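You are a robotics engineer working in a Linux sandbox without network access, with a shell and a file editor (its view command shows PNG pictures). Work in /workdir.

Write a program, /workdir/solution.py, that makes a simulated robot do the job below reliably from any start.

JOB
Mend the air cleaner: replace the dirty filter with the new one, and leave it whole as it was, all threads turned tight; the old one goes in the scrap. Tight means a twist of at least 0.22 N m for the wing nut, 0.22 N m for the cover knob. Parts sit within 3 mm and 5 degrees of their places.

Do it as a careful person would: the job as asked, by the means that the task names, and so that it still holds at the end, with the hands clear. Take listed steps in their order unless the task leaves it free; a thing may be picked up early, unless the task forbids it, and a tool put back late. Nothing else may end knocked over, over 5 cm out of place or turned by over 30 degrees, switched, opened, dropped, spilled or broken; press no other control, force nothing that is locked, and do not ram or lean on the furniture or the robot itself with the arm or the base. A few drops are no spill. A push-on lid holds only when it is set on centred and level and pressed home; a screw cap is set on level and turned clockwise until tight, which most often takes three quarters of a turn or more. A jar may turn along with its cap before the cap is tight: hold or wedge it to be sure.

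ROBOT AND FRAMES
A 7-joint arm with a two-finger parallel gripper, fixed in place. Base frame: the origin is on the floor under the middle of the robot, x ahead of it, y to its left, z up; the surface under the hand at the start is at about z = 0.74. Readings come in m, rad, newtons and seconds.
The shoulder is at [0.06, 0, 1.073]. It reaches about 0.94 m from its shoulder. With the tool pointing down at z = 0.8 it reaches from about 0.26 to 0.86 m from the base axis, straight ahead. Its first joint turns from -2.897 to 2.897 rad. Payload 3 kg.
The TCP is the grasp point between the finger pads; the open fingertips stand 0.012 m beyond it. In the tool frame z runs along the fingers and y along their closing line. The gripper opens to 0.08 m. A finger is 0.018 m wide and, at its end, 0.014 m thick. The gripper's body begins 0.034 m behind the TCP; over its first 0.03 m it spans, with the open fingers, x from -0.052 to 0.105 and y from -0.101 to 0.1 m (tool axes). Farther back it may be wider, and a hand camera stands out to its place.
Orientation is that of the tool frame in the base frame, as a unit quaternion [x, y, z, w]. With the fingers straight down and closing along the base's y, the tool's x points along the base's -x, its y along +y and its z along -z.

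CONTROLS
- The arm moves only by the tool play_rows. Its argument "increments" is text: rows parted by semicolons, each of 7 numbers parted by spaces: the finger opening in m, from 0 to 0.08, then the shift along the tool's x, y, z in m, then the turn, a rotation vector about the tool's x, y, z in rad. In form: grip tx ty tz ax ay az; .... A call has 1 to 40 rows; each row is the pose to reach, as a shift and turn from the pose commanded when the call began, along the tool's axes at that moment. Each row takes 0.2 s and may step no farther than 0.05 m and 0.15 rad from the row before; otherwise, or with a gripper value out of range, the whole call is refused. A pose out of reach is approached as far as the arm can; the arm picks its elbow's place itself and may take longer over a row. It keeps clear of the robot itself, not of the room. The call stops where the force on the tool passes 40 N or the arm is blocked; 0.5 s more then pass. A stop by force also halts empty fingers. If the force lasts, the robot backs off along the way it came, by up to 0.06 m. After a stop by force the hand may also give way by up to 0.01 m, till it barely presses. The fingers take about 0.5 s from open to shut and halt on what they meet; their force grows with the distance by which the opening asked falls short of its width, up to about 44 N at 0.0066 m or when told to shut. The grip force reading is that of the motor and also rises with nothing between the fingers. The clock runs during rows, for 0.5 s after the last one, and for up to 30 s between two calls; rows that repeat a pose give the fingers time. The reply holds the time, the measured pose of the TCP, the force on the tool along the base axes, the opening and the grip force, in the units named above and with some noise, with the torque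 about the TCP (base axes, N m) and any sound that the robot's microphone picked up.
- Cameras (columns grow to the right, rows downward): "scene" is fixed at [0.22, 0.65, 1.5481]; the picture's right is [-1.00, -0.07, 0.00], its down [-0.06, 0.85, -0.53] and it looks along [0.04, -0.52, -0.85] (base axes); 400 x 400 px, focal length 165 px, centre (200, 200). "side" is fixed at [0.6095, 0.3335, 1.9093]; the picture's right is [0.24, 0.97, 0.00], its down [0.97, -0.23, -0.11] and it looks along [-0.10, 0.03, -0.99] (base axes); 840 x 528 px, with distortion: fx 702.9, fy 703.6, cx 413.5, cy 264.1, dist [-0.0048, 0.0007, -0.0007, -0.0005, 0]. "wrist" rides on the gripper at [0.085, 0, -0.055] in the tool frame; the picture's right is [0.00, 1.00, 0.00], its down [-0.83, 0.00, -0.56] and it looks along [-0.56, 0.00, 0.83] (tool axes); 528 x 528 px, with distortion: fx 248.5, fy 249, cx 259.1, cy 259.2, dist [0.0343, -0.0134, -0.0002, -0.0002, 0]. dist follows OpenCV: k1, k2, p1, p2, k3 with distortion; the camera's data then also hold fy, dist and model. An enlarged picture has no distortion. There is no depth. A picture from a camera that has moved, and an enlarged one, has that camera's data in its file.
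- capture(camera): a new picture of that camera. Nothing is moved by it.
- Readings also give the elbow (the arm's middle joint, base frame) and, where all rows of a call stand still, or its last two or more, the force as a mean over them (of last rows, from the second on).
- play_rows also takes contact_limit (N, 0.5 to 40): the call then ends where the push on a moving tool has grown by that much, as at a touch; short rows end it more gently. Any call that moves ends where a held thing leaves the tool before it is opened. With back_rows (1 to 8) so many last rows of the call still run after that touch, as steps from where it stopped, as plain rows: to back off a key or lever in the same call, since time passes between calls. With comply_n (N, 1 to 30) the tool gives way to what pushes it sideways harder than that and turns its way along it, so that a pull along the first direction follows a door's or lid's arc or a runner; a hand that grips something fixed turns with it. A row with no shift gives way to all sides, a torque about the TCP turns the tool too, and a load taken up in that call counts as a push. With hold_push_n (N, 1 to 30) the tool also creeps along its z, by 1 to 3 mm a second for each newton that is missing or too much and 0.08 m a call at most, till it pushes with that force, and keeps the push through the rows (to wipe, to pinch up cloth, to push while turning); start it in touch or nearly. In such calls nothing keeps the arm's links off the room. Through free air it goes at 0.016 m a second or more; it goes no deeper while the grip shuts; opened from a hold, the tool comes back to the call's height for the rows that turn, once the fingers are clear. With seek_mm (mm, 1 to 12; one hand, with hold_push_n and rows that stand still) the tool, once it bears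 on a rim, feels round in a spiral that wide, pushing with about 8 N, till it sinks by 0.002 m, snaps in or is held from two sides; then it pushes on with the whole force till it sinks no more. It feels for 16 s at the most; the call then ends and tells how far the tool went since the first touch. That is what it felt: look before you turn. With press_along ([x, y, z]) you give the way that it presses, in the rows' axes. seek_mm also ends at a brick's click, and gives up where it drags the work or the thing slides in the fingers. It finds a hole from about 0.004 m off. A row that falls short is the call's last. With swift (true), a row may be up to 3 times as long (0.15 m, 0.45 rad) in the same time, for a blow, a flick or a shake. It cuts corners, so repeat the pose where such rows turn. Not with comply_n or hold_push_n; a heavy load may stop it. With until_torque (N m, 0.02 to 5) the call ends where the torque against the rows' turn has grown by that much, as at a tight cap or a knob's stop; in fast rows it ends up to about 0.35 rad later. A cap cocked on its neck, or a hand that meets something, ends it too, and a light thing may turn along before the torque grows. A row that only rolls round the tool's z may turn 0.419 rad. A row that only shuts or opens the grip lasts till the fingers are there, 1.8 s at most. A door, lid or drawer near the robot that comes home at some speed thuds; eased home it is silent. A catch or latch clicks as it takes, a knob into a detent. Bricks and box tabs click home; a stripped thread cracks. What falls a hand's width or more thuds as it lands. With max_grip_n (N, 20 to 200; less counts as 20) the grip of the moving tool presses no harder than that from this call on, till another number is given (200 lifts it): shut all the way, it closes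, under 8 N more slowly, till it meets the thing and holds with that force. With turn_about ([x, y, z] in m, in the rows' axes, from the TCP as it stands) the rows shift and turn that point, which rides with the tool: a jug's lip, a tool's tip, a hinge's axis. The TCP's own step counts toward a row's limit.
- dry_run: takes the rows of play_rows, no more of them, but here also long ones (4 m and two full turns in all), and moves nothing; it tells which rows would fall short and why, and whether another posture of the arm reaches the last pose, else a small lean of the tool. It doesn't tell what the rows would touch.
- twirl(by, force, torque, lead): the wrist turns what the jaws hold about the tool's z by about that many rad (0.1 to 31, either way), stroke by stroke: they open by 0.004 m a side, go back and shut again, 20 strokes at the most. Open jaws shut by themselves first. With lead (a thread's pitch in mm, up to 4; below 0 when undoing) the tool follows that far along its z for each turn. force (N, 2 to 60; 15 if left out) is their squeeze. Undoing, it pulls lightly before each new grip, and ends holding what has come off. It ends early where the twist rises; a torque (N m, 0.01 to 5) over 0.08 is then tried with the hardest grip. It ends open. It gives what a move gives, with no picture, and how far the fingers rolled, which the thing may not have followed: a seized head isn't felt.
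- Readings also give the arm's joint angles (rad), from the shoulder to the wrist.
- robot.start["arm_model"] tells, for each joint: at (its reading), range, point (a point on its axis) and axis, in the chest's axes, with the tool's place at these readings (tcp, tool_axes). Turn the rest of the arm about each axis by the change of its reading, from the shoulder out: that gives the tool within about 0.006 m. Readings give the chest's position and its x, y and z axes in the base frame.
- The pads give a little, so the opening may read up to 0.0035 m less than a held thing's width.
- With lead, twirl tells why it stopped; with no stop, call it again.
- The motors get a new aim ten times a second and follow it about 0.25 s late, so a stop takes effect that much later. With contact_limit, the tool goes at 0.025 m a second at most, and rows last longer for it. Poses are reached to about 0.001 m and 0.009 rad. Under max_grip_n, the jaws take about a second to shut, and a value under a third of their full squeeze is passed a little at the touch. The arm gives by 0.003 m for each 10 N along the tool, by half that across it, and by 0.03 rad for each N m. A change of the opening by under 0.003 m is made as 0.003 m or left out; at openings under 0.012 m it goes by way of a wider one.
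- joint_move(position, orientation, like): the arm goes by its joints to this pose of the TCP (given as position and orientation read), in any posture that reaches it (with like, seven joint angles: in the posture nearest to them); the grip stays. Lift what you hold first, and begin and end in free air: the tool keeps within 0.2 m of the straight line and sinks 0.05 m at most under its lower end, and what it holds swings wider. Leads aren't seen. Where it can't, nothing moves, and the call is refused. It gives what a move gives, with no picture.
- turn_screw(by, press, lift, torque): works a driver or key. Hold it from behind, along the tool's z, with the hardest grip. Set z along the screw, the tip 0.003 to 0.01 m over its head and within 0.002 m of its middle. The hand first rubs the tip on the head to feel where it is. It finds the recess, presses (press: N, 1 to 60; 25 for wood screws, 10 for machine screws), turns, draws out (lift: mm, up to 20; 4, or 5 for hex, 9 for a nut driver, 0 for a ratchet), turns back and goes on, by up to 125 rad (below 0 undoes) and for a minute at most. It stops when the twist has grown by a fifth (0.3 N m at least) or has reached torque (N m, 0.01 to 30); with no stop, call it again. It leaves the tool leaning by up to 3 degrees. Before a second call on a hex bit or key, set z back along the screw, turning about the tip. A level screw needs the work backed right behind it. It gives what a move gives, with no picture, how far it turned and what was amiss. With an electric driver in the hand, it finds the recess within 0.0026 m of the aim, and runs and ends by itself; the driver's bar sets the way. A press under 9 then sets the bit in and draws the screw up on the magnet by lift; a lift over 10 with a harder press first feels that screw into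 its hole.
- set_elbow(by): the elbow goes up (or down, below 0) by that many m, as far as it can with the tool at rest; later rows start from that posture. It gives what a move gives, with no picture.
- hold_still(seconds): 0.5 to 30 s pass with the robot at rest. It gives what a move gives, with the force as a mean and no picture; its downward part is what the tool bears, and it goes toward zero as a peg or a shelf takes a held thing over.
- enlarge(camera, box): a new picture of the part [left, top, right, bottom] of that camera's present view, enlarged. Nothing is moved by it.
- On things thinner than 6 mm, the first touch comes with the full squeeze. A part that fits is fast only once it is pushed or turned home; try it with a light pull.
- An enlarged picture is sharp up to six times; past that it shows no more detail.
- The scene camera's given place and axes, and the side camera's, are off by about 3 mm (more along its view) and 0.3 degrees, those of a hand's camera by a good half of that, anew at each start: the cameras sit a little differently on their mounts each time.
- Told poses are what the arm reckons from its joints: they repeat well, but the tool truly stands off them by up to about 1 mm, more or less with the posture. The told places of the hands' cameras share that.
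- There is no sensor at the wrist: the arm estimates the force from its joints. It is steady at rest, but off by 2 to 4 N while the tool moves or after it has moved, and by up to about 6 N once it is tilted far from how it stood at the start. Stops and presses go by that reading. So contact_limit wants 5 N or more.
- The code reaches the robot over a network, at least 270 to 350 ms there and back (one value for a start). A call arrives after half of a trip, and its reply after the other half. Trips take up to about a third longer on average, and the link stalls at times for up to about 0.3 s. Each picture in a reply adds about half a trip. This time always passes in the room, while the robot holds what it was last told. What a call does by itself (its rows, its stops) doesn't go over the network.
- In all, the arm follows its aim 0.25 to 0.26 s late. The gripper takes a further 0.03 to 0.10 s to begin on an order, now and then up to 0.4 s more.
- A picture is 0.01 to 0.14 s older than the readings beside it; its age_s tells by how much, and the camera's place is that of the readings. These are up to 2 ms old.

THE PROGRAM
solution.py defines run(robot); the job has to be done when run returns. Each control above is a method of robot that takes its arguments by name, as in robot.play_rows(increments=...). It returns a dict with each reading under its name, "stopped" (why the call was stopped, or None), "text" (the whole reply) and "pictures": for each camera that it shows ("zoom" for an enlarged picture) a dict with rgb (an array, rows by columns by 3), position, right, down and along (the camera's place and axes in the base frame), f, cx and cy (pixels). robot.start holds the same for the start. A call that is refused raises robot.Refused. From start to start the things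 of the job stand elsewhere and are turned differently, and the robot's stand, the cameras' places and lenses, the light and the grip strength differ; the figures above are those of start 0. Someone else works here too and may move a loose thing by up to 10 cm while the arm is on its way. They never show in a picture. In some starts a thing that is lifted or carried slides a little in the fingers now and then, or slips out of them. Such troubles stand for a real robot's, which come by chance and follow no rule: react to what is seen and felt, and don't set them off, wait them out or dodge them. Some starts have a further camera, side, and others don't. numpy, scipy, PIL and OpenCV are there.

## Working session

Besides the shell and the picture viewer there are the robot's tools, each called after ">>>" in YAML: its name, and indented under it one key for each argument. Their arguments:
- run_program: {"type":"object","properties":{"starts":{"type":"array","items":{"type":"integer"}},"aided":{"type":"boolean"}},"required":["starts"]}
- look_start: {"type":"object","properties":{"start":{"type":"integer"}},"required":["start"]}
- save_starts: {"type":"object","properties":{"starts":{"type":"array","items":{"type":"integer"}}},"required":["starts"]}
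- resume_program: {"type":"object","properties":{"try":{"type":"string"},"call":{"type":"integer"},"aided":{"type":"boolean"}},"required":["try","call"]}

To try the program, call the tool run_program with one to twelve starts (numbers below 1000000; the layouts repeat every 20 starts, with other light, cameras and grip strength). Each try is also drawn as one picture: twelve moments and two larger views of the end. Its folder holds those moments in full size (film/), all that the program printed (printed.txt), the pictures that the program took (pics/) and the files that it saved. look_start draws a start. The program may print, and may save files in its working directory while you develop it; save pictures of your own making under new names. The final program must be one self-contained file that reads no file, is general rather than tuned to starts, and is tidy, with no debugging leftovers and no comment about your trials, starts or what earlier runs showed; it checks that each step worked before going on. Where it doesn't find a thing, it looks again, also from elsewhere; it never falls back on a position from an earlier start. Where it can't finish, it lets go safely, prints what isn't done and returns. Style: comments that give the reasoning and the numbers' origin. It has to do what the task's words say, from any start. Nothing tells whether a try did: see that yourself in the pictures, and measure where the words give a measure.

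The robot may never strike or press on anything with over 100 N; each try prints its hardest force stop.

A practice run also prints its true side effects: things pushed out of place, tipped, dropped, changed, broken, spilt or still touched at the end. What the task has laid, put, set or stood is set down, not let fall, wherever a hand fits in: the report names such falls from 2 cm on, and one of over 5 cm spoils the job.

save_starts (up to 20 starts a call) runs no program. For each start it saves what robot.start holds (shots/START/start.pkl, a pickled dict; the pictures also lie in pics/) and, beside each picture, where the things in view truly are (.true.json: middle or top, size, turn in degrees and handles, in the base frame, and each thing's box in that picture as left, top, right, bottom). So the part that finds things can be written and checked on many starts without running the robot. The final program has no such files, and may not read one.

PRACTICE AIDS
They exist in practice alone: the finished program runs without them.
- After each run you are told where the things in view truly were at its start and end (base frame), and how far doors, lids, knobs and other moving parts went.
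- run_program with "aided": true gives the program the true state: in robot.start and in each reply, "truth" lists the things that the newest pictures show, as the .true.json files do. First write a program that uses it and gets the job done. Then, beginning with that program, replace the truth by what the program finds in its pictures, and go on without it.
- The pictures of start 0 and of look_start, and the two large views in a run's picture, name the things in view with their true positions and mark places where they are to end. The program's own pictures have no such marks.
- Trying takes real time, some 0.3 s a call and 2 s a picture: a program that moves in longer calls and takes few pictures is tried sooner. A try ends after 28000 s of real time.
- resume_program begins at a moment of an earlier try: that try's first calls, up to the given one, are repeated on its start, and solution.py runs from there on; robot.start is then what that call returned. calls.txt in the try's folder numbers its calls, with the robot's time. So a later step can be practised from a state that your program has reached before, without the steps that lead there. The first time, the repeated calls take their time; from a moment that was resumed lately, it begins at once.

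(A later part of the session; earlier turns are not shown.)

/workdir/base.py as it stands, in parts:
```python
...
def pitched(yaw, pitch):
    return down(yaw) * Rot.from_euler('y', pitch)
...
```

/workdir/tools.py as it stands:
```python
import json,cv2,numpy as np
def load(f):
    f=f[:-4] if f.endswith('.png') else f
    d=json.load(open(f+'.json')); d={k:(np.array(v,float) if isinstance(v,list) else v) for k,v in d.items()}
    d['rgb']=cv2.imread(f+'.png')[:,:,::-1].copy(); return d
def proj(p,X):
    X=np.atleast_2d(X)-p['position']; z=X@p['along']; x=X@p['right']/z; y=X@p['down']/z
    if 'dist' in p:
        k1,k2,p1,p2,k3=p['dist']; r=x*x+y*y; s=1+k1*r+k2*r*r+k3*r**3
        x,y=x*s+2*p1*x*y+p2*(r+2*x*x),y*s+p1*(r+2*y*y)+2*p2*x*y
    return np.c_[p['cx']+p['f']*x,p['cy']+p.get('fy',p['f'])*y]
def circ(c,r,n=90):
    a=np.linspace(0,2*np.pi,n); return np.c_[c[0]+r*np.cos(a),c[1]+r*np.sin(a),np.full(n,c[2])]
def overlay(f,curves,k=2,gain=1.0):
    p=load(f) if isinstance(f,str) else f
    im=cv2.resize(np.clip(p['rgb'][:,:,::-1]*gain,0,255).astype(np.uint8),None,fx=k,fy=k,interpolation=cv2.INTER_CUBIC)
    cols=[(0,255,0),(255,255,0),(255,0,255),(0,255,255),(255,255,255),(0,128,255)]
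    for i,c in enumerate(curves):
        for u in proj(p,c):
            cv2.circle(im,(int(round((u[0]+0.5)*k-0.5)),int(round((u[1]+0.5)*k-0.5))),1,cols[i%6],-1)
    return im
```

>>> resume_program:
  try: "014_start0"
  call: 357
  aided: true

```text
start 0: the program ran to its end; ended at 1210 s after 124 calls; force stops 3, the hardest at 40 N; side effects: air base is still touched; picture: runs/015_start0/film.png
truly, at the start (base frame, m): filter middle [0.489, 0.136, 0.756], turned -50.0 degrees; filter cover middle [0.575, 0.2, 0.817], turned -90.0 degrees; cover knob middle [0.575, 0.2, 0.862], turned -90.0 degrees; scrap top [0.575, -0.025, 0.744], turned -90.0 degrees
truly, at the end (base frame, m): filter cover middle [0.574, 0.199, 0.817], turned -90.0 degrees; cover knob middle [0.496, 0.233, 0.752], turned -87.0 degrees; dirty filter middle [0.574, -0.025, 0.76], turned -90.0 degrees; scrap top [0.575, -0.025, 0.744], turned -90.0 degrees; scrap tray middle [0.575, -0.025, 0.755], turned -90.0 degrees; air cleaner leaflet middle [0.843, 0.517, 0.873], turned -107.0 degrees
g 0.0 0.1 stopped in row 21: the force on the tool changed by as much as was asked; the commanded pose now lies on the row's line, as far along as the tool got 
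       cover knob [0.496, 0.233, 0.752] -87.0 0 [0.74, 0.765]
first t 1087.6 p [0.5743, 0.1994, 0.8734] F [0.7, -1.4, 2.6] T [-0.21, 0.09, -0.09] g 0.0 0.1  
       cover knob [0.496, 0.233, 0.752] -87.0 0 [0.74, 0.765]
pull t 1090.1 p [0.5751, 0.1997, 0.8767] F [0.9, -0.3, -0.6] T [-0.23, 0.07, -0.08] g 0.0 0.1  
       cover knob [0.496, 0.233, 0.752] -87.0 0 [0.74, 0.765]
STOP stopped in row 2: the force on the tool passed its limit at 40 N (the readings are from after the stop); the commanded pose is now the measured one
turn t 1100.4 p [0.5746, 0.1996, 0.8733] F [1.0, -0.5, 0.5] T [-0.04, 0.17, -0.21] g 0.0 33.6 stopped in row 2: the force on the tool passed its limit at 40 N (the readings are from after the stop); the commanded pose is now the measured one 
       cover knob [0.496, 0.233, 0.752] -87.0 0 [0.74, 0.765]
twist -0.02 -0.21 open 0.0 33.3 dq 0.0 yaw 117.2
       cover knob [0.496, 0.233, 0.752] -87.0 0 [0.74, 0.765]
twist -0.03 -0.37 open 0.0 34.3 dq -0.002 yaw 109.2
       cover knob [0.496, 0.233, 0.752] -87.0 0 [0.74, 0.765]
twist 0.18 -0.04 open 0.0053 44.3 dq 0.0 yaw 101.2
       cover knob [0.496, 0.233, 0.752] -87.0 0 [0.74, 0.765]
twist 0.17 0.02 open 0.0053 43.9 dq -0.001 yaw 93.2
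       cover knob [0.496, 0.233, 0.752] -87.0 0 [0.74, 0.765]
twist 0.1 -0.05 open 0.0053 43.2 dq -0.005 yaw 85.2
       cover knob [0.496, 0.233, 0.752] -87.0 0 [0.74, 0.765]
twist 0.14 -0.16 open 0.0053 44.3 dq -0.002 yaw 77.2
       cover knob [0.496, 0.233, 0.752] -87.0 0 [0.74, 0.765]
twist 0.19 0.12 open 0.005 43.5 dq -0.012 yaw 69.2
       cover knob [0.496, 0.233, 0.752] -87.0 0 [0.74, 0.765]
STOP stopped in row 4: the force on the tool passed its limit at 40 N (the readings are from after the stop); the commanded pose is now the measured one
twist 0.04 -0.06 open 0.0 33.4 dq 0.0 yaw 61.2
       cover knob [0.496, 0.233, 0.752] -87.0 0 [0.74, 0.765]
twist 0.0 -0.14 open 0.0 33.9 dq 0.0 yaw 53.2
       cover knob [0.496, 0.233, 0.752] -87.0 0 [0.74, 0.765]
twist 0.16 0.13 open 0.0053 44.4 dq 0.001 yaw 45.2
       cover knob [0.496, 0.233, 0.752] -87.0 0 [0.74, 0.765]
twist 0.27 0.16 open 0.0053 43.7 dq -0.004 yaw 37.2
       cover knob [0.496, 0.233, 0.752] -87.0 0 [0.74, 0.765]
twist 0.13 -0.02 open 0.0053 43.8 dq 0.0 yaw 29.2
       cover knob [0.496, 0.233, 0.752] -87.0 0 [0.74, 0.765]
```

```bash
cd /workdir; grep -v ^STOP runs/015_start0/printed.txt | sed 's/stopped in row.*//; s/ T \[.*, / T /' | tr '\n' ' ' | sed 's/ \(dx\|turn\|twist\|first\|pull\|grip\|==\) /\n\1 /g; s/  */ /g' | cut -c1-520
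```

```text
 cover knob [0.45, 0.299, 0.752] -87.0 0 [0.74, 0.765] down t 997.9 p [0.45, 0.2985, 0.7604] F [0.9, -0.9, -1.1] T 0.01] g 0.0546 0.1 
grip t 1000.6 p [0.45, 0.2985, 0.7605] F [1.1, -1.0, -1.2] T 0.03] g 0.0 0.1 cover knob [0.496, 0.233, 0.752] -87.0 0 [0.74, 0.765]
dx 0.0040 t 1013.0 p [0.5786, 0.1996, 0.8732] F [-0.2, -0.6, -0.7] T -0.24] g 0.0 0.1 cover knob [0.496, 0.233, 0.752] -87.0 0 [0.74, 0.765]
dx 0.0030 t 1021.5 p [0.5779, 0.1995, 0.8733] F [1.2, -1.5, -0.6] T -0.17] g 0.0 0.0 cover knob [0.496, 0.233, 0.752] -87.0 0 [0.74, 0.765]
== seek time_s: 1027.1 | position: [0.5766, 0.2011, 0.8736] | orientation: [0.864, -0.503, 0.001, 0.002] | force: [1.7, -0.6, 0.1] | mean force: [0.04, -2.79, 7.45] | ft_torque: [-0.02, 0.17, -0.2] | opening: 0.0 | grip_force: 0.1 | joint angles: [0.072, 0.337, 0.297, 2.203, -0.173, 0.625, -1.595] | joints allow a
turn about the tool's z of: [4.363, -2.618] | the tool went since the
first touch: [-0.0012, 0.0015, 0.0001] | stops so far: 1, the hardest at 40 N | cover knob [0.496, 0.233, 0.752] -87.0 0 [0.74, 0.765]
dx 0.0020 t 1035.2 p [0.5778, 0.1995, 0.8734] F [1.3, -2.0, 0.5] T -0.1] g 0.0 0.0 cover knob [0.496, 0.233, 0.752] -87.0 0 [0.74, 0.765]
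dx 0.0010 t 1043.7 p [0.5756, 0.2002, 0.8734] F [0.6, -0.3, -0.7] T -0.06] g 0.0 0.0 cover knob [0.496, 0.233, 0.752] -87.0 0 [0.74, 0.765]
dx 0.0000 t 1052.1 p [0.5754, 0.2004, 0.8733] F [-0.2, -1.6, 0.7] T -0.07] g 0.0 0.0 cover knob [0.496, 0.233, 0.752] -87.0 0 [0.74, 0.765]
dx -0.0010 t 1060.6 p [0.5734, 0.1999, 0.8734] F [0.5, -0.1, -1.0] T -0.03] g 0.0 0.2 cover knob [0.496, 0.233, 0.752] -87.0 0 [0.74, 0.765]
dx -0.0020 t 1068.9 p [0.5731, 0.1997, 0.8734] F [0.3, -0.4, 0.4] T -0.2] g 0.0 0.1 cover knob [0.496, 0.233, 0.752] -87.0 0 [0.74, 0.765]
dx 0.0000 t 1077.6 p [0.5749, 0.2002, 0.8733] F [0.9, -1.3, -0.6] T -0.19] g 0.0 0.1 cover knob [0.496, 0.233, 0.752] -87.0 0 [0.74, 0.765]
first t 1087.6 p [0.5743, 0.1994, 0.8734] F [0.7, -1.4, 2.6] T -0.09] g 0.0 0.1 cover knob [0.496, 0.233, 0.752] -87.0 0 [0.74, 0.765]
pull t 1090.1 p [0.5751, 0.1997, 0.8767] F [0.9, -0.3, -0.6] T -0.08] g 0.0 0.1 cover knob [0.496, 0.233, 0.752] -87.0 0 [0.74, 0.765]
turn t 1100.4 p [0.5746, 0.1996, 0.8733] F [1.0, -0.5, 0.5] T -0.21] g 0.0 33.6 cover knob [0.496, 0.233, 0.752] -87.0 0 [0.74, 0.765]
twist -0.02 -0.21 open 0.0 33.3 dq 0.0 yaw 117.2 cover knob [0.496, 0.233, 0.752] -87.0 0 [0.74, 0.765]
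twist -0.03 -0.37 open 0.0 34.3 dq -0.002 yaw 109.2 cover knob [0.496, 0.233, 0.752] -87.0 0 [0.74, 0.765]
twist 0.18 -0.04 open 0.0053 44.3 dq 0.0 yaw 101.2 cover knob [0.496, 0.233, 0.752] -87.0 0 [0.74, 0.765]
twist 0.17 0.02 open 0.0053 43.9 dq -0.001 yaw 93.2 cover knob [0.496, 0.233, 0.752] -87.0 0 [0.74, 0.765]
twist 0.1 -0.05 open 0.0053 43.2 dq -0.005 yaw 85.2 cover knob [0.496, 0.233, 0.752] -87.0 0 [0.74, 0.765]
twist 0.14 -0.16 open 0.0053 44.3 dq -0.002 yaw 77.2 cover knob [0.496, 0.233, 0.752] -87.0 0 [0.74, 0.765]
twist 0.19 0.12 open 0.005 43.5 dq -0.012 yaw 69.2 cover knob [0.496, 0.233, 0.752] -87.0 0 [0.74, 0.765]
twist 0.04 -0.06 open 0.0 33.4 dq 0.0 yaw 61.2 cover knob [0.496, 0.233, 0.752] -87.0 0 [0.74, 0.765]
twist 0.0 -0.14 open 0.0 33.9 dq 0.0 yaw 53.2 cover knob [0.496, 0.233, 0.752] -87.0 0 [0.74, 0.765]
twist 0.16 0.13 open 0.0053 44.4 dq 0.001 yaw 45.2 cover knob [0.496, 0.233, 0.752] -87.0 0 [0.74, 0.765]
twist 0.27 0.16 open 0.0053 43.7 dq -0.004 yaw 37.2 cover knob [0.496, 0.233, 0.752] -87.0 0 [0.74, 0.765]
twist 0.13 -0.02 open 0.0053 43.8 dq 0.0 yaw 29.2 cover knob [0.496, 0.233, 0.752] -87.0 0 [0.74, 0.765] 
```

```bash
cd /workdir
cat > vis.py <<'E'
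import numpy as np, cv2
from scipy.spatial.transform import Rotation as Rot
from scipy.ndimage import map_coordinates

def ring(r, z, x=0.0, y=0.0, n=40):
    a = np.arange(n) * 2 * np.pi / n
    return np.c_[x + r * np.cos(a), y + r * np.sin(a), np.full(n, z)]
def lathe(profile, x=0.0, y=0.0, n=40):
    return np.vstack([ring(r, z, x, y, n) for r, z in profile])

class View:
    def __init__(s, p):
        s.rgb = p['rgb']; s.f = float(p['f']); s.c = np.array([p['cx'], p['cy']], float)
        if 'dist' in p:
            K = np.array([[s.f, 0, s.c[0]], [0, p['fy'], s.c[1]], [0, 0, 1]]); K2 = K.copy(); K2[1, 1] = s.f
            s.rgb = cv2.undistort(np.ascontiguousarray(s.rgb), K, np.array(p['dist'], float), None, K2)
        s.eye = np.array(p['position'], float); s.axes = np.array([p['right'], p['down'], p['along']], float)
    def project(s, X):
        q = (np.atleast_2d(X) - s.eye) @ s.axes.T
        return s.c + s.f * q[:, :2] / q[:, 2:]

def outline(view, pieces, R, t, step=4.0):
    hulls = []
    for P in pieces:
        uv = view.project(R.apply(P) + t).astype(np.float32)
        i = cv2.convexHull(uv, returnPoints=False)[:, 0]; hulls.append((P[i], uv[i]))
    out = []
    for k, (P, uv) in enumerate(hulls):
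        e = np.roll(uv, -1, 0) - uv; L = np.linalg.norm(e, axis=1) + 1e-9; cum = np.r_[0, np.cumsum(L)]
        s = np.arange(0, cum[-1], step); i = np.searchsorted(cum, s, 'right') - 1; w = ((s - cum[i]) / L[i])[:, None]
        X = P[i] * (1 - w) + np.roll(P, -1, 0)[i] * w; u = uv[i] + e[i] * w; n = np.c_[e[i, 1], -e[i, 0]] / L[i, None]
        keep = np.ones(len(s), bool)
        for j, (_, o) in enumerate(hulls):
            if j != k:
                oe = np.roll(o, -1, 0) - o; on = np.c_[oe[:, 1], -oe[:, 0]] / (np.linalg.norm(oe, axis=1)[:, None] + 1e-9)
                keep &= ((u + n) @ on.T - (o * on).sum(1)).max(1) > 0
        out.append(np.c_[X, n][keep])
    out = np.vstack(out); return out[:, :3], out[:, 3:]
E
python3 -c "
from tools import *
import vis
from vis import *
knob=[lathe([(.0045,.0135),(.0055,.0145),(.0055,.024),(.0045,.025)],.0125*np.cos(a),.0125*np.sin(a),16) for a in np.arange(6)*np.pi/3]+[lathe([(.0135,.0135),(.0145,.0145),(.0145,.024),(.0135,.025)]),lathe([(.008,0),(.008,.0135)])]
cover=[lathe([(.042,0),(.042,.033),(.0265,.045)]),lathe([(.0265,.045),(.0265,.064),(.0245,.066)])]
def ov(f,model,t,yaw=0,k=2,gain=1.0,extra=[]):
    p=load('runs/'+f); v=View(p); R=Rot.from_euler('z',yaw); X,n=outline(v,model,R,np.array(t),3)
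    return overlay(p,[R.apply(X)+t]+extra,k,gain)[::-1,::-1]
o=np.array([0,-.0011,0])
ims=[ov('002_start0/pics/006_zoom',knob,o+[.575,.2,.85])[150:650,280:780],ov('004_start0/pics/030_zoom',knob,o+[.575,.2,.9195],0.05)[:520,290:810],ov('002_start0/pics/015_wrist',cover+[k+[0,0,.066] for k in knob],o+[.575,.2,.784],k=6,gain=1.8)[350:1350,1130:2130],
ov('004_start0/pics/043_zoom',cover,o+[.575,.2,.784],gain=2.5)[330:1056,170:896],ov('004_start0/pics/053_wrist',cover,o+[.4705,.3998,.74],k=4,gain=2.5)[400:1350,600:1550],ov('002_start0/pics/017_zoom',cover,o+[.575,.2,.784],gain=2.5,extra=[circ(o+[.575,.2,.79],.046)])[:600,230:830]]
ims=[cv2.resize(i,(640,640)) for i in ims]
cv2.imwrite('v.png',np.vstack([np.hstack(ims[:3]),np.hstack(ims[3:])]))
"
```

```text
(no output)
```

View /workdir/v.png

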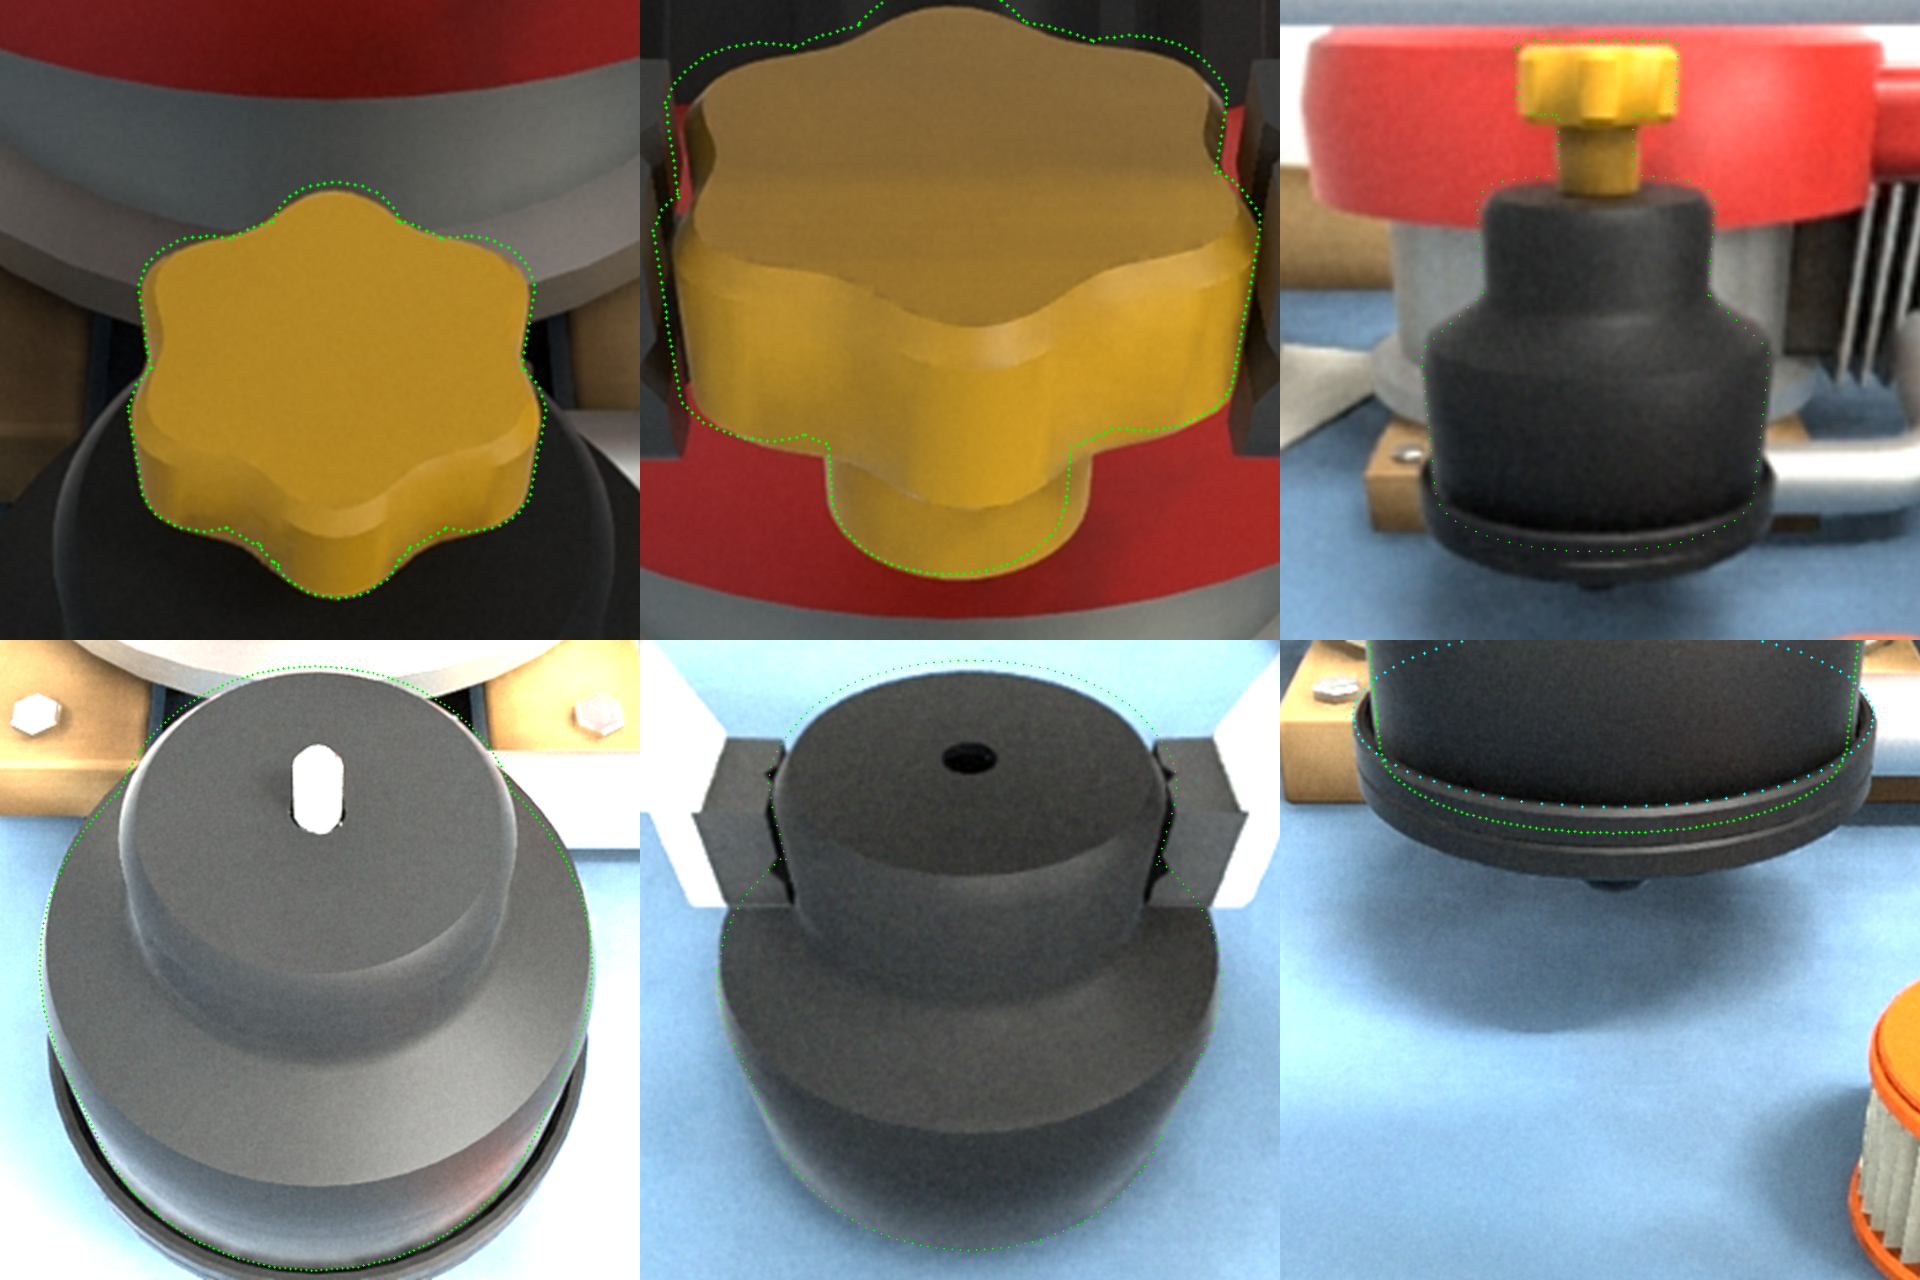

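```bash
cd /workdir && ls && cat base.py && cat vis.py && cat tools.py && cat solution.py && nproc && free -g
```

```text
base.py
cat.py
m_side.png
m_wrist.png
mont.py
pics
runs
shots
solution.py
start0
tools.py
v.png
v2.png
vis.py
import numpy as np, cv2
from scipy.spatial.transform import Rotation as Rot

def down(yaw):
    """tool pointing down; yaw = heading of the camera's look (0: base +x)"""
    return Rot.from_euler('z', yaw) * Rot.from_quat([0, 1, 0, 0])

class Arm:
    def __init__(s, robot):
        s.r = robot
        s.last = robot.start
        s.p = np.array(robot.start['position'], float)
        s.R = Rot.from_quat(robot.start['orientation'])
        s.g = 0.08
    def sync(s):
        s.p = np.array(s.last['position'], float); s.R = Rot.from_quat(s.last['orientation'])
    def rows(s, poses, **kw):
        fine = []; p0, R0 = s.p, s.R
        for g, p, R in poses:
            rv = (R0.inv() * R).as_rotvec(); n = int(max(1, np.ceil(np.linalg.norm(rv) / 0.147), np.ceil(np.linalg.norm(p - p0) / 0.048)))
            fine += [(g, p0 + (p - p0) * k / n, R0 * Rot.from_rotvec(rv * k / n)) for k in range(1, n + 1)]; p0, R0 = p, R
        while fine:
            o = s.rows1(fine[:40], **kw); fine = fine[40:]
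            if o['stopped']: break
        return o
    def rows1(s, poses, **kw):
        txt = ';'.join('%.4f ' % g + ' '.join('%.5f' % v for v in np.r_[s.R.inv().apply(p - s.p), (s.R.inv() * R).as_rotvec()]) for g, p, R in poses)
        s.last = s.r.play_rows(increments=txt, **kw)
        s.g, s.p, s.R = poses[-1]
        if s.last['stopped']:
            print('STOP', s.last['stopped']); s.sync()
        return s.last
    def go(s, p=None, R=None, g=None, step=0.04, hold=0, **kw):
        p = s.p if p is None else np.array(p, float); R = s.R if R is None else R; g = s.g if g is None else g
        rv = (s.R.inv() * R).as_rotvec()
        n = int(max(1, np.ceil(np.linalg.norm(p - s.p) / step), np.ceil(np.linalg.norm(rv) / 0.14)))
        poses = [(g, s.p + (p - s.p) * k / n, s.R * Rot.from_rotvec(rv * k / n)) for k in range(1, n + 1)] + [(g, p, R)] * hold
        while poses:
            out = s.rows(poses[:40], **kw); poses = poses[40:]
            if out['stopped']: break
        return out
def show(tag, o):
    print('==', tag); print(o['text'])
    if 'truth' in o: print('truth', o['truth'])
def tr(robot, names=('cover knob', 'wing nut', 'filter cover', 'dirty filter', 'filter'), cam='wrist'):
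    o = robot.capture(camera=cam)
    for t in o['truth']:
        if t['name'] in names or 'leaflet' not in t['name'] and 'scrap' not in t['name']: print('   ', t['name'], t['centre'], t['size'], t['yaw'], t['tilt'], t['foot_top_z'])
    return o
def show(tag, o):
    print('==', tag, ' | '.join(l for l in o['text'].split('\n') if not l.startswith(('chest', 'elbow'))))
def lean_pose(c, zgrip, yaw, lean, depth=0.006):
    R = down(yaw) * Rot.from_euler('x', lean)
    return np.array([c[0], c[1], zgrip]) - R.apply([0, 0, depth]), R
def arc(c, z0, z1, y0, y1, lean, g, step=0.14):
    n = int(max(1, np.ceil(abs(y1 - y0) / step)))
    return [(g, *lean_pose(c, z0 + (z1 - z0) * k / n, y0 + (y1 - y0) * k / n, lean)) for k in range(1, n + 1)]
def brief(tag, o):
    print(tag, 't', o['time_s'], 'p', o['position'], 'F', o['force'], 'T', o['ft_torque'], 'g', o['opening'], o['grip_force'], o['stopped'] or '', o.get('sound', ''))
def pitched(yaw, pitch):
    return down(yaw) * Rot.from_euler('y', pitch)
def one(robot, name):
    o = robot.capture(camera='wrist')
    for t in o['truth']:
        if t['name'] == name: print('      ', name, t['centre'], t['yaw'], t['tilt'], t['foot_top_z']); return t
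def yaw_of(R):
    v = R.apply([-1, 0, 0]); return np.arctan2(v[1], v[0])
def arc2(c, z0, z1, y0, y1, g, step=0.14):
    n = int(max(1, np.ceil(abs(y1 - y0) / step))); out = []
    for k in range(1, n + 1):
        y = y0 + (y1 - y0) * k / n
        out.append((g, *lean_pose(c, z0 + (z1 - z0) * k / n, y, np.radians(8) * np.clip(np.sin(y) * 1.41, -1, 1))))
    return out
import numpy as np, cv2
from scipy.spatial.transform import Rotation as Rot
from scipy.ndimage import map_coordinates

def ring(r, z, x=0.0, y=0.0, n=40):
    a = np.arange(n) * 2 * np.pi / n
    return np.c_[x + r * np.cos(a), y + r * np.sin(a), np.full(n, z)]
def lathe(profile, x=0.0, y=0.0, n=40):
    return np.vstack([ring(r, z, x, y, n) for r, z in profile])

class View:
    def __init__(s, p):
        s.rgb = p['rgb']; s.f = float(p['f']); s.c = np.array([p['cx'], p['cy']], float)
        if 'dist' in p:
            K = np.array([[s.f, 0, s.c[0]], [0, p['fy'], s.c[1]], [0, 0, 1]]); K2 = K.copy(); K2[1, 1] = s.f
            s.rgb = cv2.undistort(np.ascontiguousarray(s.rgb), K, np.array(p['dist'], float), None, K2)
        s.eye = np.array(p['position'], float); s.axes = np.array([p['right'], p['down'], p['along']], float)
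    def project(s, X):
        q = (np.atleast_2d(X) - s.eye) @ s.axes.T
        return s.c + s.f * q[:, :2] / q[:, 2:]

def outline(view, pieces, R, t, step=4.0):
    hulls = []
    for P in pieces:
        uv = view.project(R.apply(P) + t).astype(np.float32)
        i = cv2.convexHull(uv, returnPoints=False)[:, 0]; hulls.append((P[i], uv[i]))
    out = []
    for k, (P, uv) in enumerate(hulls):
        e = np.roll(uv, -1, 0) - uv; L = np.linalg.norm(e, axis=1) + 1e-9; cum = np.r_[0, np.cumsum(L)]
        s = np.arange(0, cum[-1], step); i = np.searchsorted(cum, s, 'right') - 1; w = ((s - cum[i]) / L[i])[:, None]
        X = P[i] * (1 - w) + np.roll(P, -1, 0)[i] * w; u = uv[i] + e[i] * w; n = np.c_[e[i, 1], -e[i, 0]] / L[i, None]
        keep = np.ones(len(s), bool)
        for j, (_, o) in enumerate(hulls):
            if j != k:
                oe = np.roll(o, -1, 0) - o; on = np.c_[oe[:, 1], -oe[:, 0]] / (np.linalg.norm(oe, axis=1)[:, None] + 1e-9)
                keep &= ((u + n) @ on.T - (o * on).sum(1)).max(1) > 0
        out.append(np.c_[X, n][keep])
    out = np.vstack(out); return out[:, :3], out[:, 3:]
import json,cv2,numpy as np
def load(f):
    f=f[:-4] if f.endswith('.png') else f
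    d=json.load(open(f+'.json')); d={k:(np.array(v,float) if isinstance(v,list) else v) for k,v in d.items()}
    d['rgb']=cv2.imread(f+'.png')[:,:,::-1].copy(); return d
def proj(p,X):
    X=np.atleast_2d(X)-p['position']; z=X@p['along']; x=X@p['right']/z; y=X@p['down']/z
    if 'dist' in p:
        k1,k2,p1,p2,k3=p['dist']; r=x*x+y*y; s=1+k1*r+k2*r*r+k3*r**3
        x,y=x*s+2*p1*x*y+p2*(r+2*x*x),y*s+p1*(r+2*y*y)+2*p2*x*y
    return np.c_[p['cx']+p['f']*x,p['cy']+p.get('fy',p['f'])*y]
def circ(c,r,n=90):
    a=np.linspace(0,2*np.pi,n); return np.c_[c[0]+r*np.cos(a),c[1]+r*np.sin(a),np.full(n,c[2])]
def overlay(f,curves,k=2,gain=1.0):
    p=load(f) if isinstance(f,str) else f
    im=cv2.resize(np.clip(p['rgb'][:,:,::-1]*gain,0,255).astype(np.uint8),None,fx=k,fy=k,interpolation=cv2.INTER_CUBIC)
    cols=[(0,255,0),(255,255,0),(255,0,255),(0,255,255),(255,255,255),(0,128,255)]
    for i,c in enumerate(curves):
        for u in proj(p,c):
            cv2.circle(im,(int(round((u[0]+0.5)*k-0.5)),int(round((u[1]+0.5)*k-0.5))),1,cols[i%6],-1)
    return im
import numpy as np, cv2
from scipy.spatial.transform import Rotation as Rot

def down(yaw):
    """tool pointing down; yaw = heading of the camera's look (0: base +x)"""
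    return Rot.from_euler('z', yaw) * Rot.from_quat([0, 1, 0, 0])

class Arm:
    def __init__(s, robot):
        s.r = robot
        s.last = robot.start
        s.p = np.array(robot.start['position'], float)
        s.R = Rot.from_quat(robot.start['orientation'])
        s.g = 0.08
    def sync(s):
        s.p = np.array(s.last['position'], float); s.R = Rot.from_quat(s.last['orientation'])
    def rows(s, poses, **kw):
        fine = []; p0, R0 = s.p, s.R
        for g, p, R in poses:
            rv = (R0.inv() * R).as_rotvec(); n = int(max(1, np.ceil(np.linalg.norm(rv) / 0.147), np.ceil(np.linalg.norm(p - p0) / 0.048)))
            fine += [(g, p0 + (p - p0) * k / n, R0 * Rot.from_rotvec(rv * k / n)) for k in range(1, n + 1)]; p0, R0 = p, R
        while fine:
            o = s.rows1(fine[:40], **kw); fine = fine[40:]
            if o['stopped']: break
        return o
    def rows1(s, poses, **kw):
        txt = ';'.join('%.4f ' % g + ' '.join('%.5f' % v for v in np.r_[s.R.inv().apply(p - s.p), (s.R.inv() * R).as_rotvec()]) for g, p, R in poses)
        s.last = s.r.play_rows(increments=txt, **kw)
        s.g, s.p, s.R = poses[-1]
        if s.last['stopped']:
            print('STOP', s.last['stopped']); s.sync()
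        return s.last
    def go(s, p=None, R=None, g=None, step=0.04, hold=0, **kw):
        p = s.p if p is None else np.array(p, float); R = s.R if R is None else R; g = s.g if g is None else g
        rv = (s.R.inv() * R).as_rotvec()
        n = int(max(1, np.ceil(np.linalg.norm(p - s.p) / step), np.ceil(np.linalg.norm(rv) / 0.14)))
        poses = [(g, s.p + (p - s.p) * k / n, s.R * Rot.from_rotvec(rv * k / n)) for k in range(1, n + 1)] + [(g, p, R)] * hold
        while poses:
            out = s.rows(poses[:40], **kw); poses = poses[40:]
            if out['stopped']: break
        return out
def show(tag, o):
    print('==', tag); print(o['text'])
    if 'truth' in o: print('truth', o['truth'])
def tr(robot, names=('cover knob', 'wing nut', 'filter cover', 'dirty filter', 'filter'), cam='wrist'):
    o = robot.capture(camera=cam)
    for t in o['truth']:
        if t['name'] in names or 'leaflet' not in t['name'] and 'scrap' not in t['name']: print('   ', t['name'], t['centre'], t['size'], t['yaw'], t['tilt'], t['foot_top_z'])
    return o
def show(tag, o):
    print('==', tag, ' | '.join(l for l in o['text'].split('\n') if not l.startswith(('chest', 'elbow'))))
def lean_pose(c, zgrip, yaw, lean, depth=0.006):
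    R = down(yaw) * Rot.from_euler('x', lean)
    return np.array([c[0], c[1], zgrip]) - R.apply([0, 0, depth]), R
def arc(c, z0, z1, y0, y1, lean, g, step=0.14):
    n = int(max(1, np.ceil(abs(y1 - y0) / step)))
    return [(g, *lean_pose(c, z0 + (z1 - z0) * k / n, y0 + (y1 - y0) * k / n, lean)) for k in range(1, n + 1)]
def brief(tag, o):
    print(tag, 't', o['time_s'], 'p', o['position'], 'F', o['force'], 'T', o['ft_torque'], 'g', o['opening'], o['grip_force'], o['stopped'] or '', o.get('sound', ''))
def pitched(yaw, pitch):
    return down(yaw) * Rot.from_euler('y', pitch)
def one(robot, name):
    o = robot.capture(camera='wrist')
    for t in o['truth']:
        if t['name'] == name: print('      ', name, t['centre'], t['yaw'], t['tilt'], t['foot_top_z']); return t
def yaw_of(R):
    v = R.apply([-1, 0, 0]); return np.arctan2(v[1], v[0])
def arc2(c, z0, z1, y0, y1, g, step=0.14):
    n = int(max(1, np.ceil(abs(y1 - y0) / step))); out = []
    for k in range(1, n + 1):
        y = y0 + (y1 - y0) * k / n
        out.append((g, *lean_pose(c, z0 + (z1 - z0) * k / n, y, np.radians(8) * np.clip(np.sin(y) * 1.41, -1, 1))))
    return out
def run(robot):
    a = Arm(robot); a.g = 0.055
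    c = np.array([0.575, 0.2, 0.0]); d = np.radians
    a.go([0.496, 0.233, 0.92], down(d(3 - 0))); t = one(robot, 'cover knob'); k = np.array(t['centre']); k[2] = 0
    a.go(k + [0, 0, 0.80]); o = a.go(k + [0, 0, 0.761], step=0.003, contact_limit=5); brief('down', o)
    o = a.go(g=0.0, max_grip_n=30, hold=1); brief('grip', o); one(robot, 'cover knob')
    a.go(k + [0, 0, 0.895]); a.go(c + [0, 0, 0.895], down(d(120)))
    for dx in (0.004, 0.003, 0.002, 0.001, 0, -0.001, -0.002, 0):
        a.go(c + [dx, 0, 0.89])
        o = a.go(c + [dx, 0, 0.87], step=0.001, contact_limit=5); brief('dx %.4f' % dx, o); one(robot, 'cover knob')
        if dx == 0.003:
            o = a.rows([(0.0, a.p, a.R)] * 3, hold_push_n=8, seek_mm=5); show('seek', o); a.sync(); one(robot, 'cover knob')
        last = a.p.copy()
        a.go(c + [dx, 0, 0.89], step=0.005)
    a.go(last, step=0.003)
    o = a.rows(arc(c, a.p[2] - 0.006, a.p[2] - 0.0068, d(120), d(-60), 0, 0.0)); brief('first', o); one(robot, 'cover knob')
    o = a.go(a.p + [0, 0, 0.004], step=0.001, contact_limit=5); brief('pull', o); one(robot, 'cover knob')
    z = last[2] - 0.0005
    for i in range(20):
        a.go(g=0.046); a.rows(arc(c, z - .006, z - .006, d(-60), d(120), 0, 0.046)); a.go(g=0.0, max_grip_n=200)
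        o = a.rows(arc(c, z - .006, z - .0065, d(120), d(-60), 0, 0.0), until_torque=0.5); z -= 0.0005; brief('turn', o); one(robot, 'cover knob')
        if o['stopped']: break
    y = yaw_of(a.R)
    for k in range(12):
        h = robot.hold_still(seconds=1.0); t0 = h['ft_torque'][2]; q0 = h['joint angles'][6]
        o = a.go(g=0.046); h2 = robot.hold_still(seconds=1.0)
        print('twist', round(t0 - h2['ft_torque'][2], 2), t0, 'open', h['opening'], h['grip_force'], 'dq', round(q0 - h2['joint angles'][6], 3), 'yaw', round(np.degrees(y), 1)); one(robot, 'cover knob')
        a.go(g=0.0)
        o = a.rows(arc(c, z - .006, z - .006, y, y - d(8), 0, 0.0, step=0.04)); y -= d(8)
        if 'crack' in o['text']: print(o['text']); break
2
               total        used        free      shared  buff/cache   available
Mem:               3           0           3           0           0           3
Swap:              0           0           0
```

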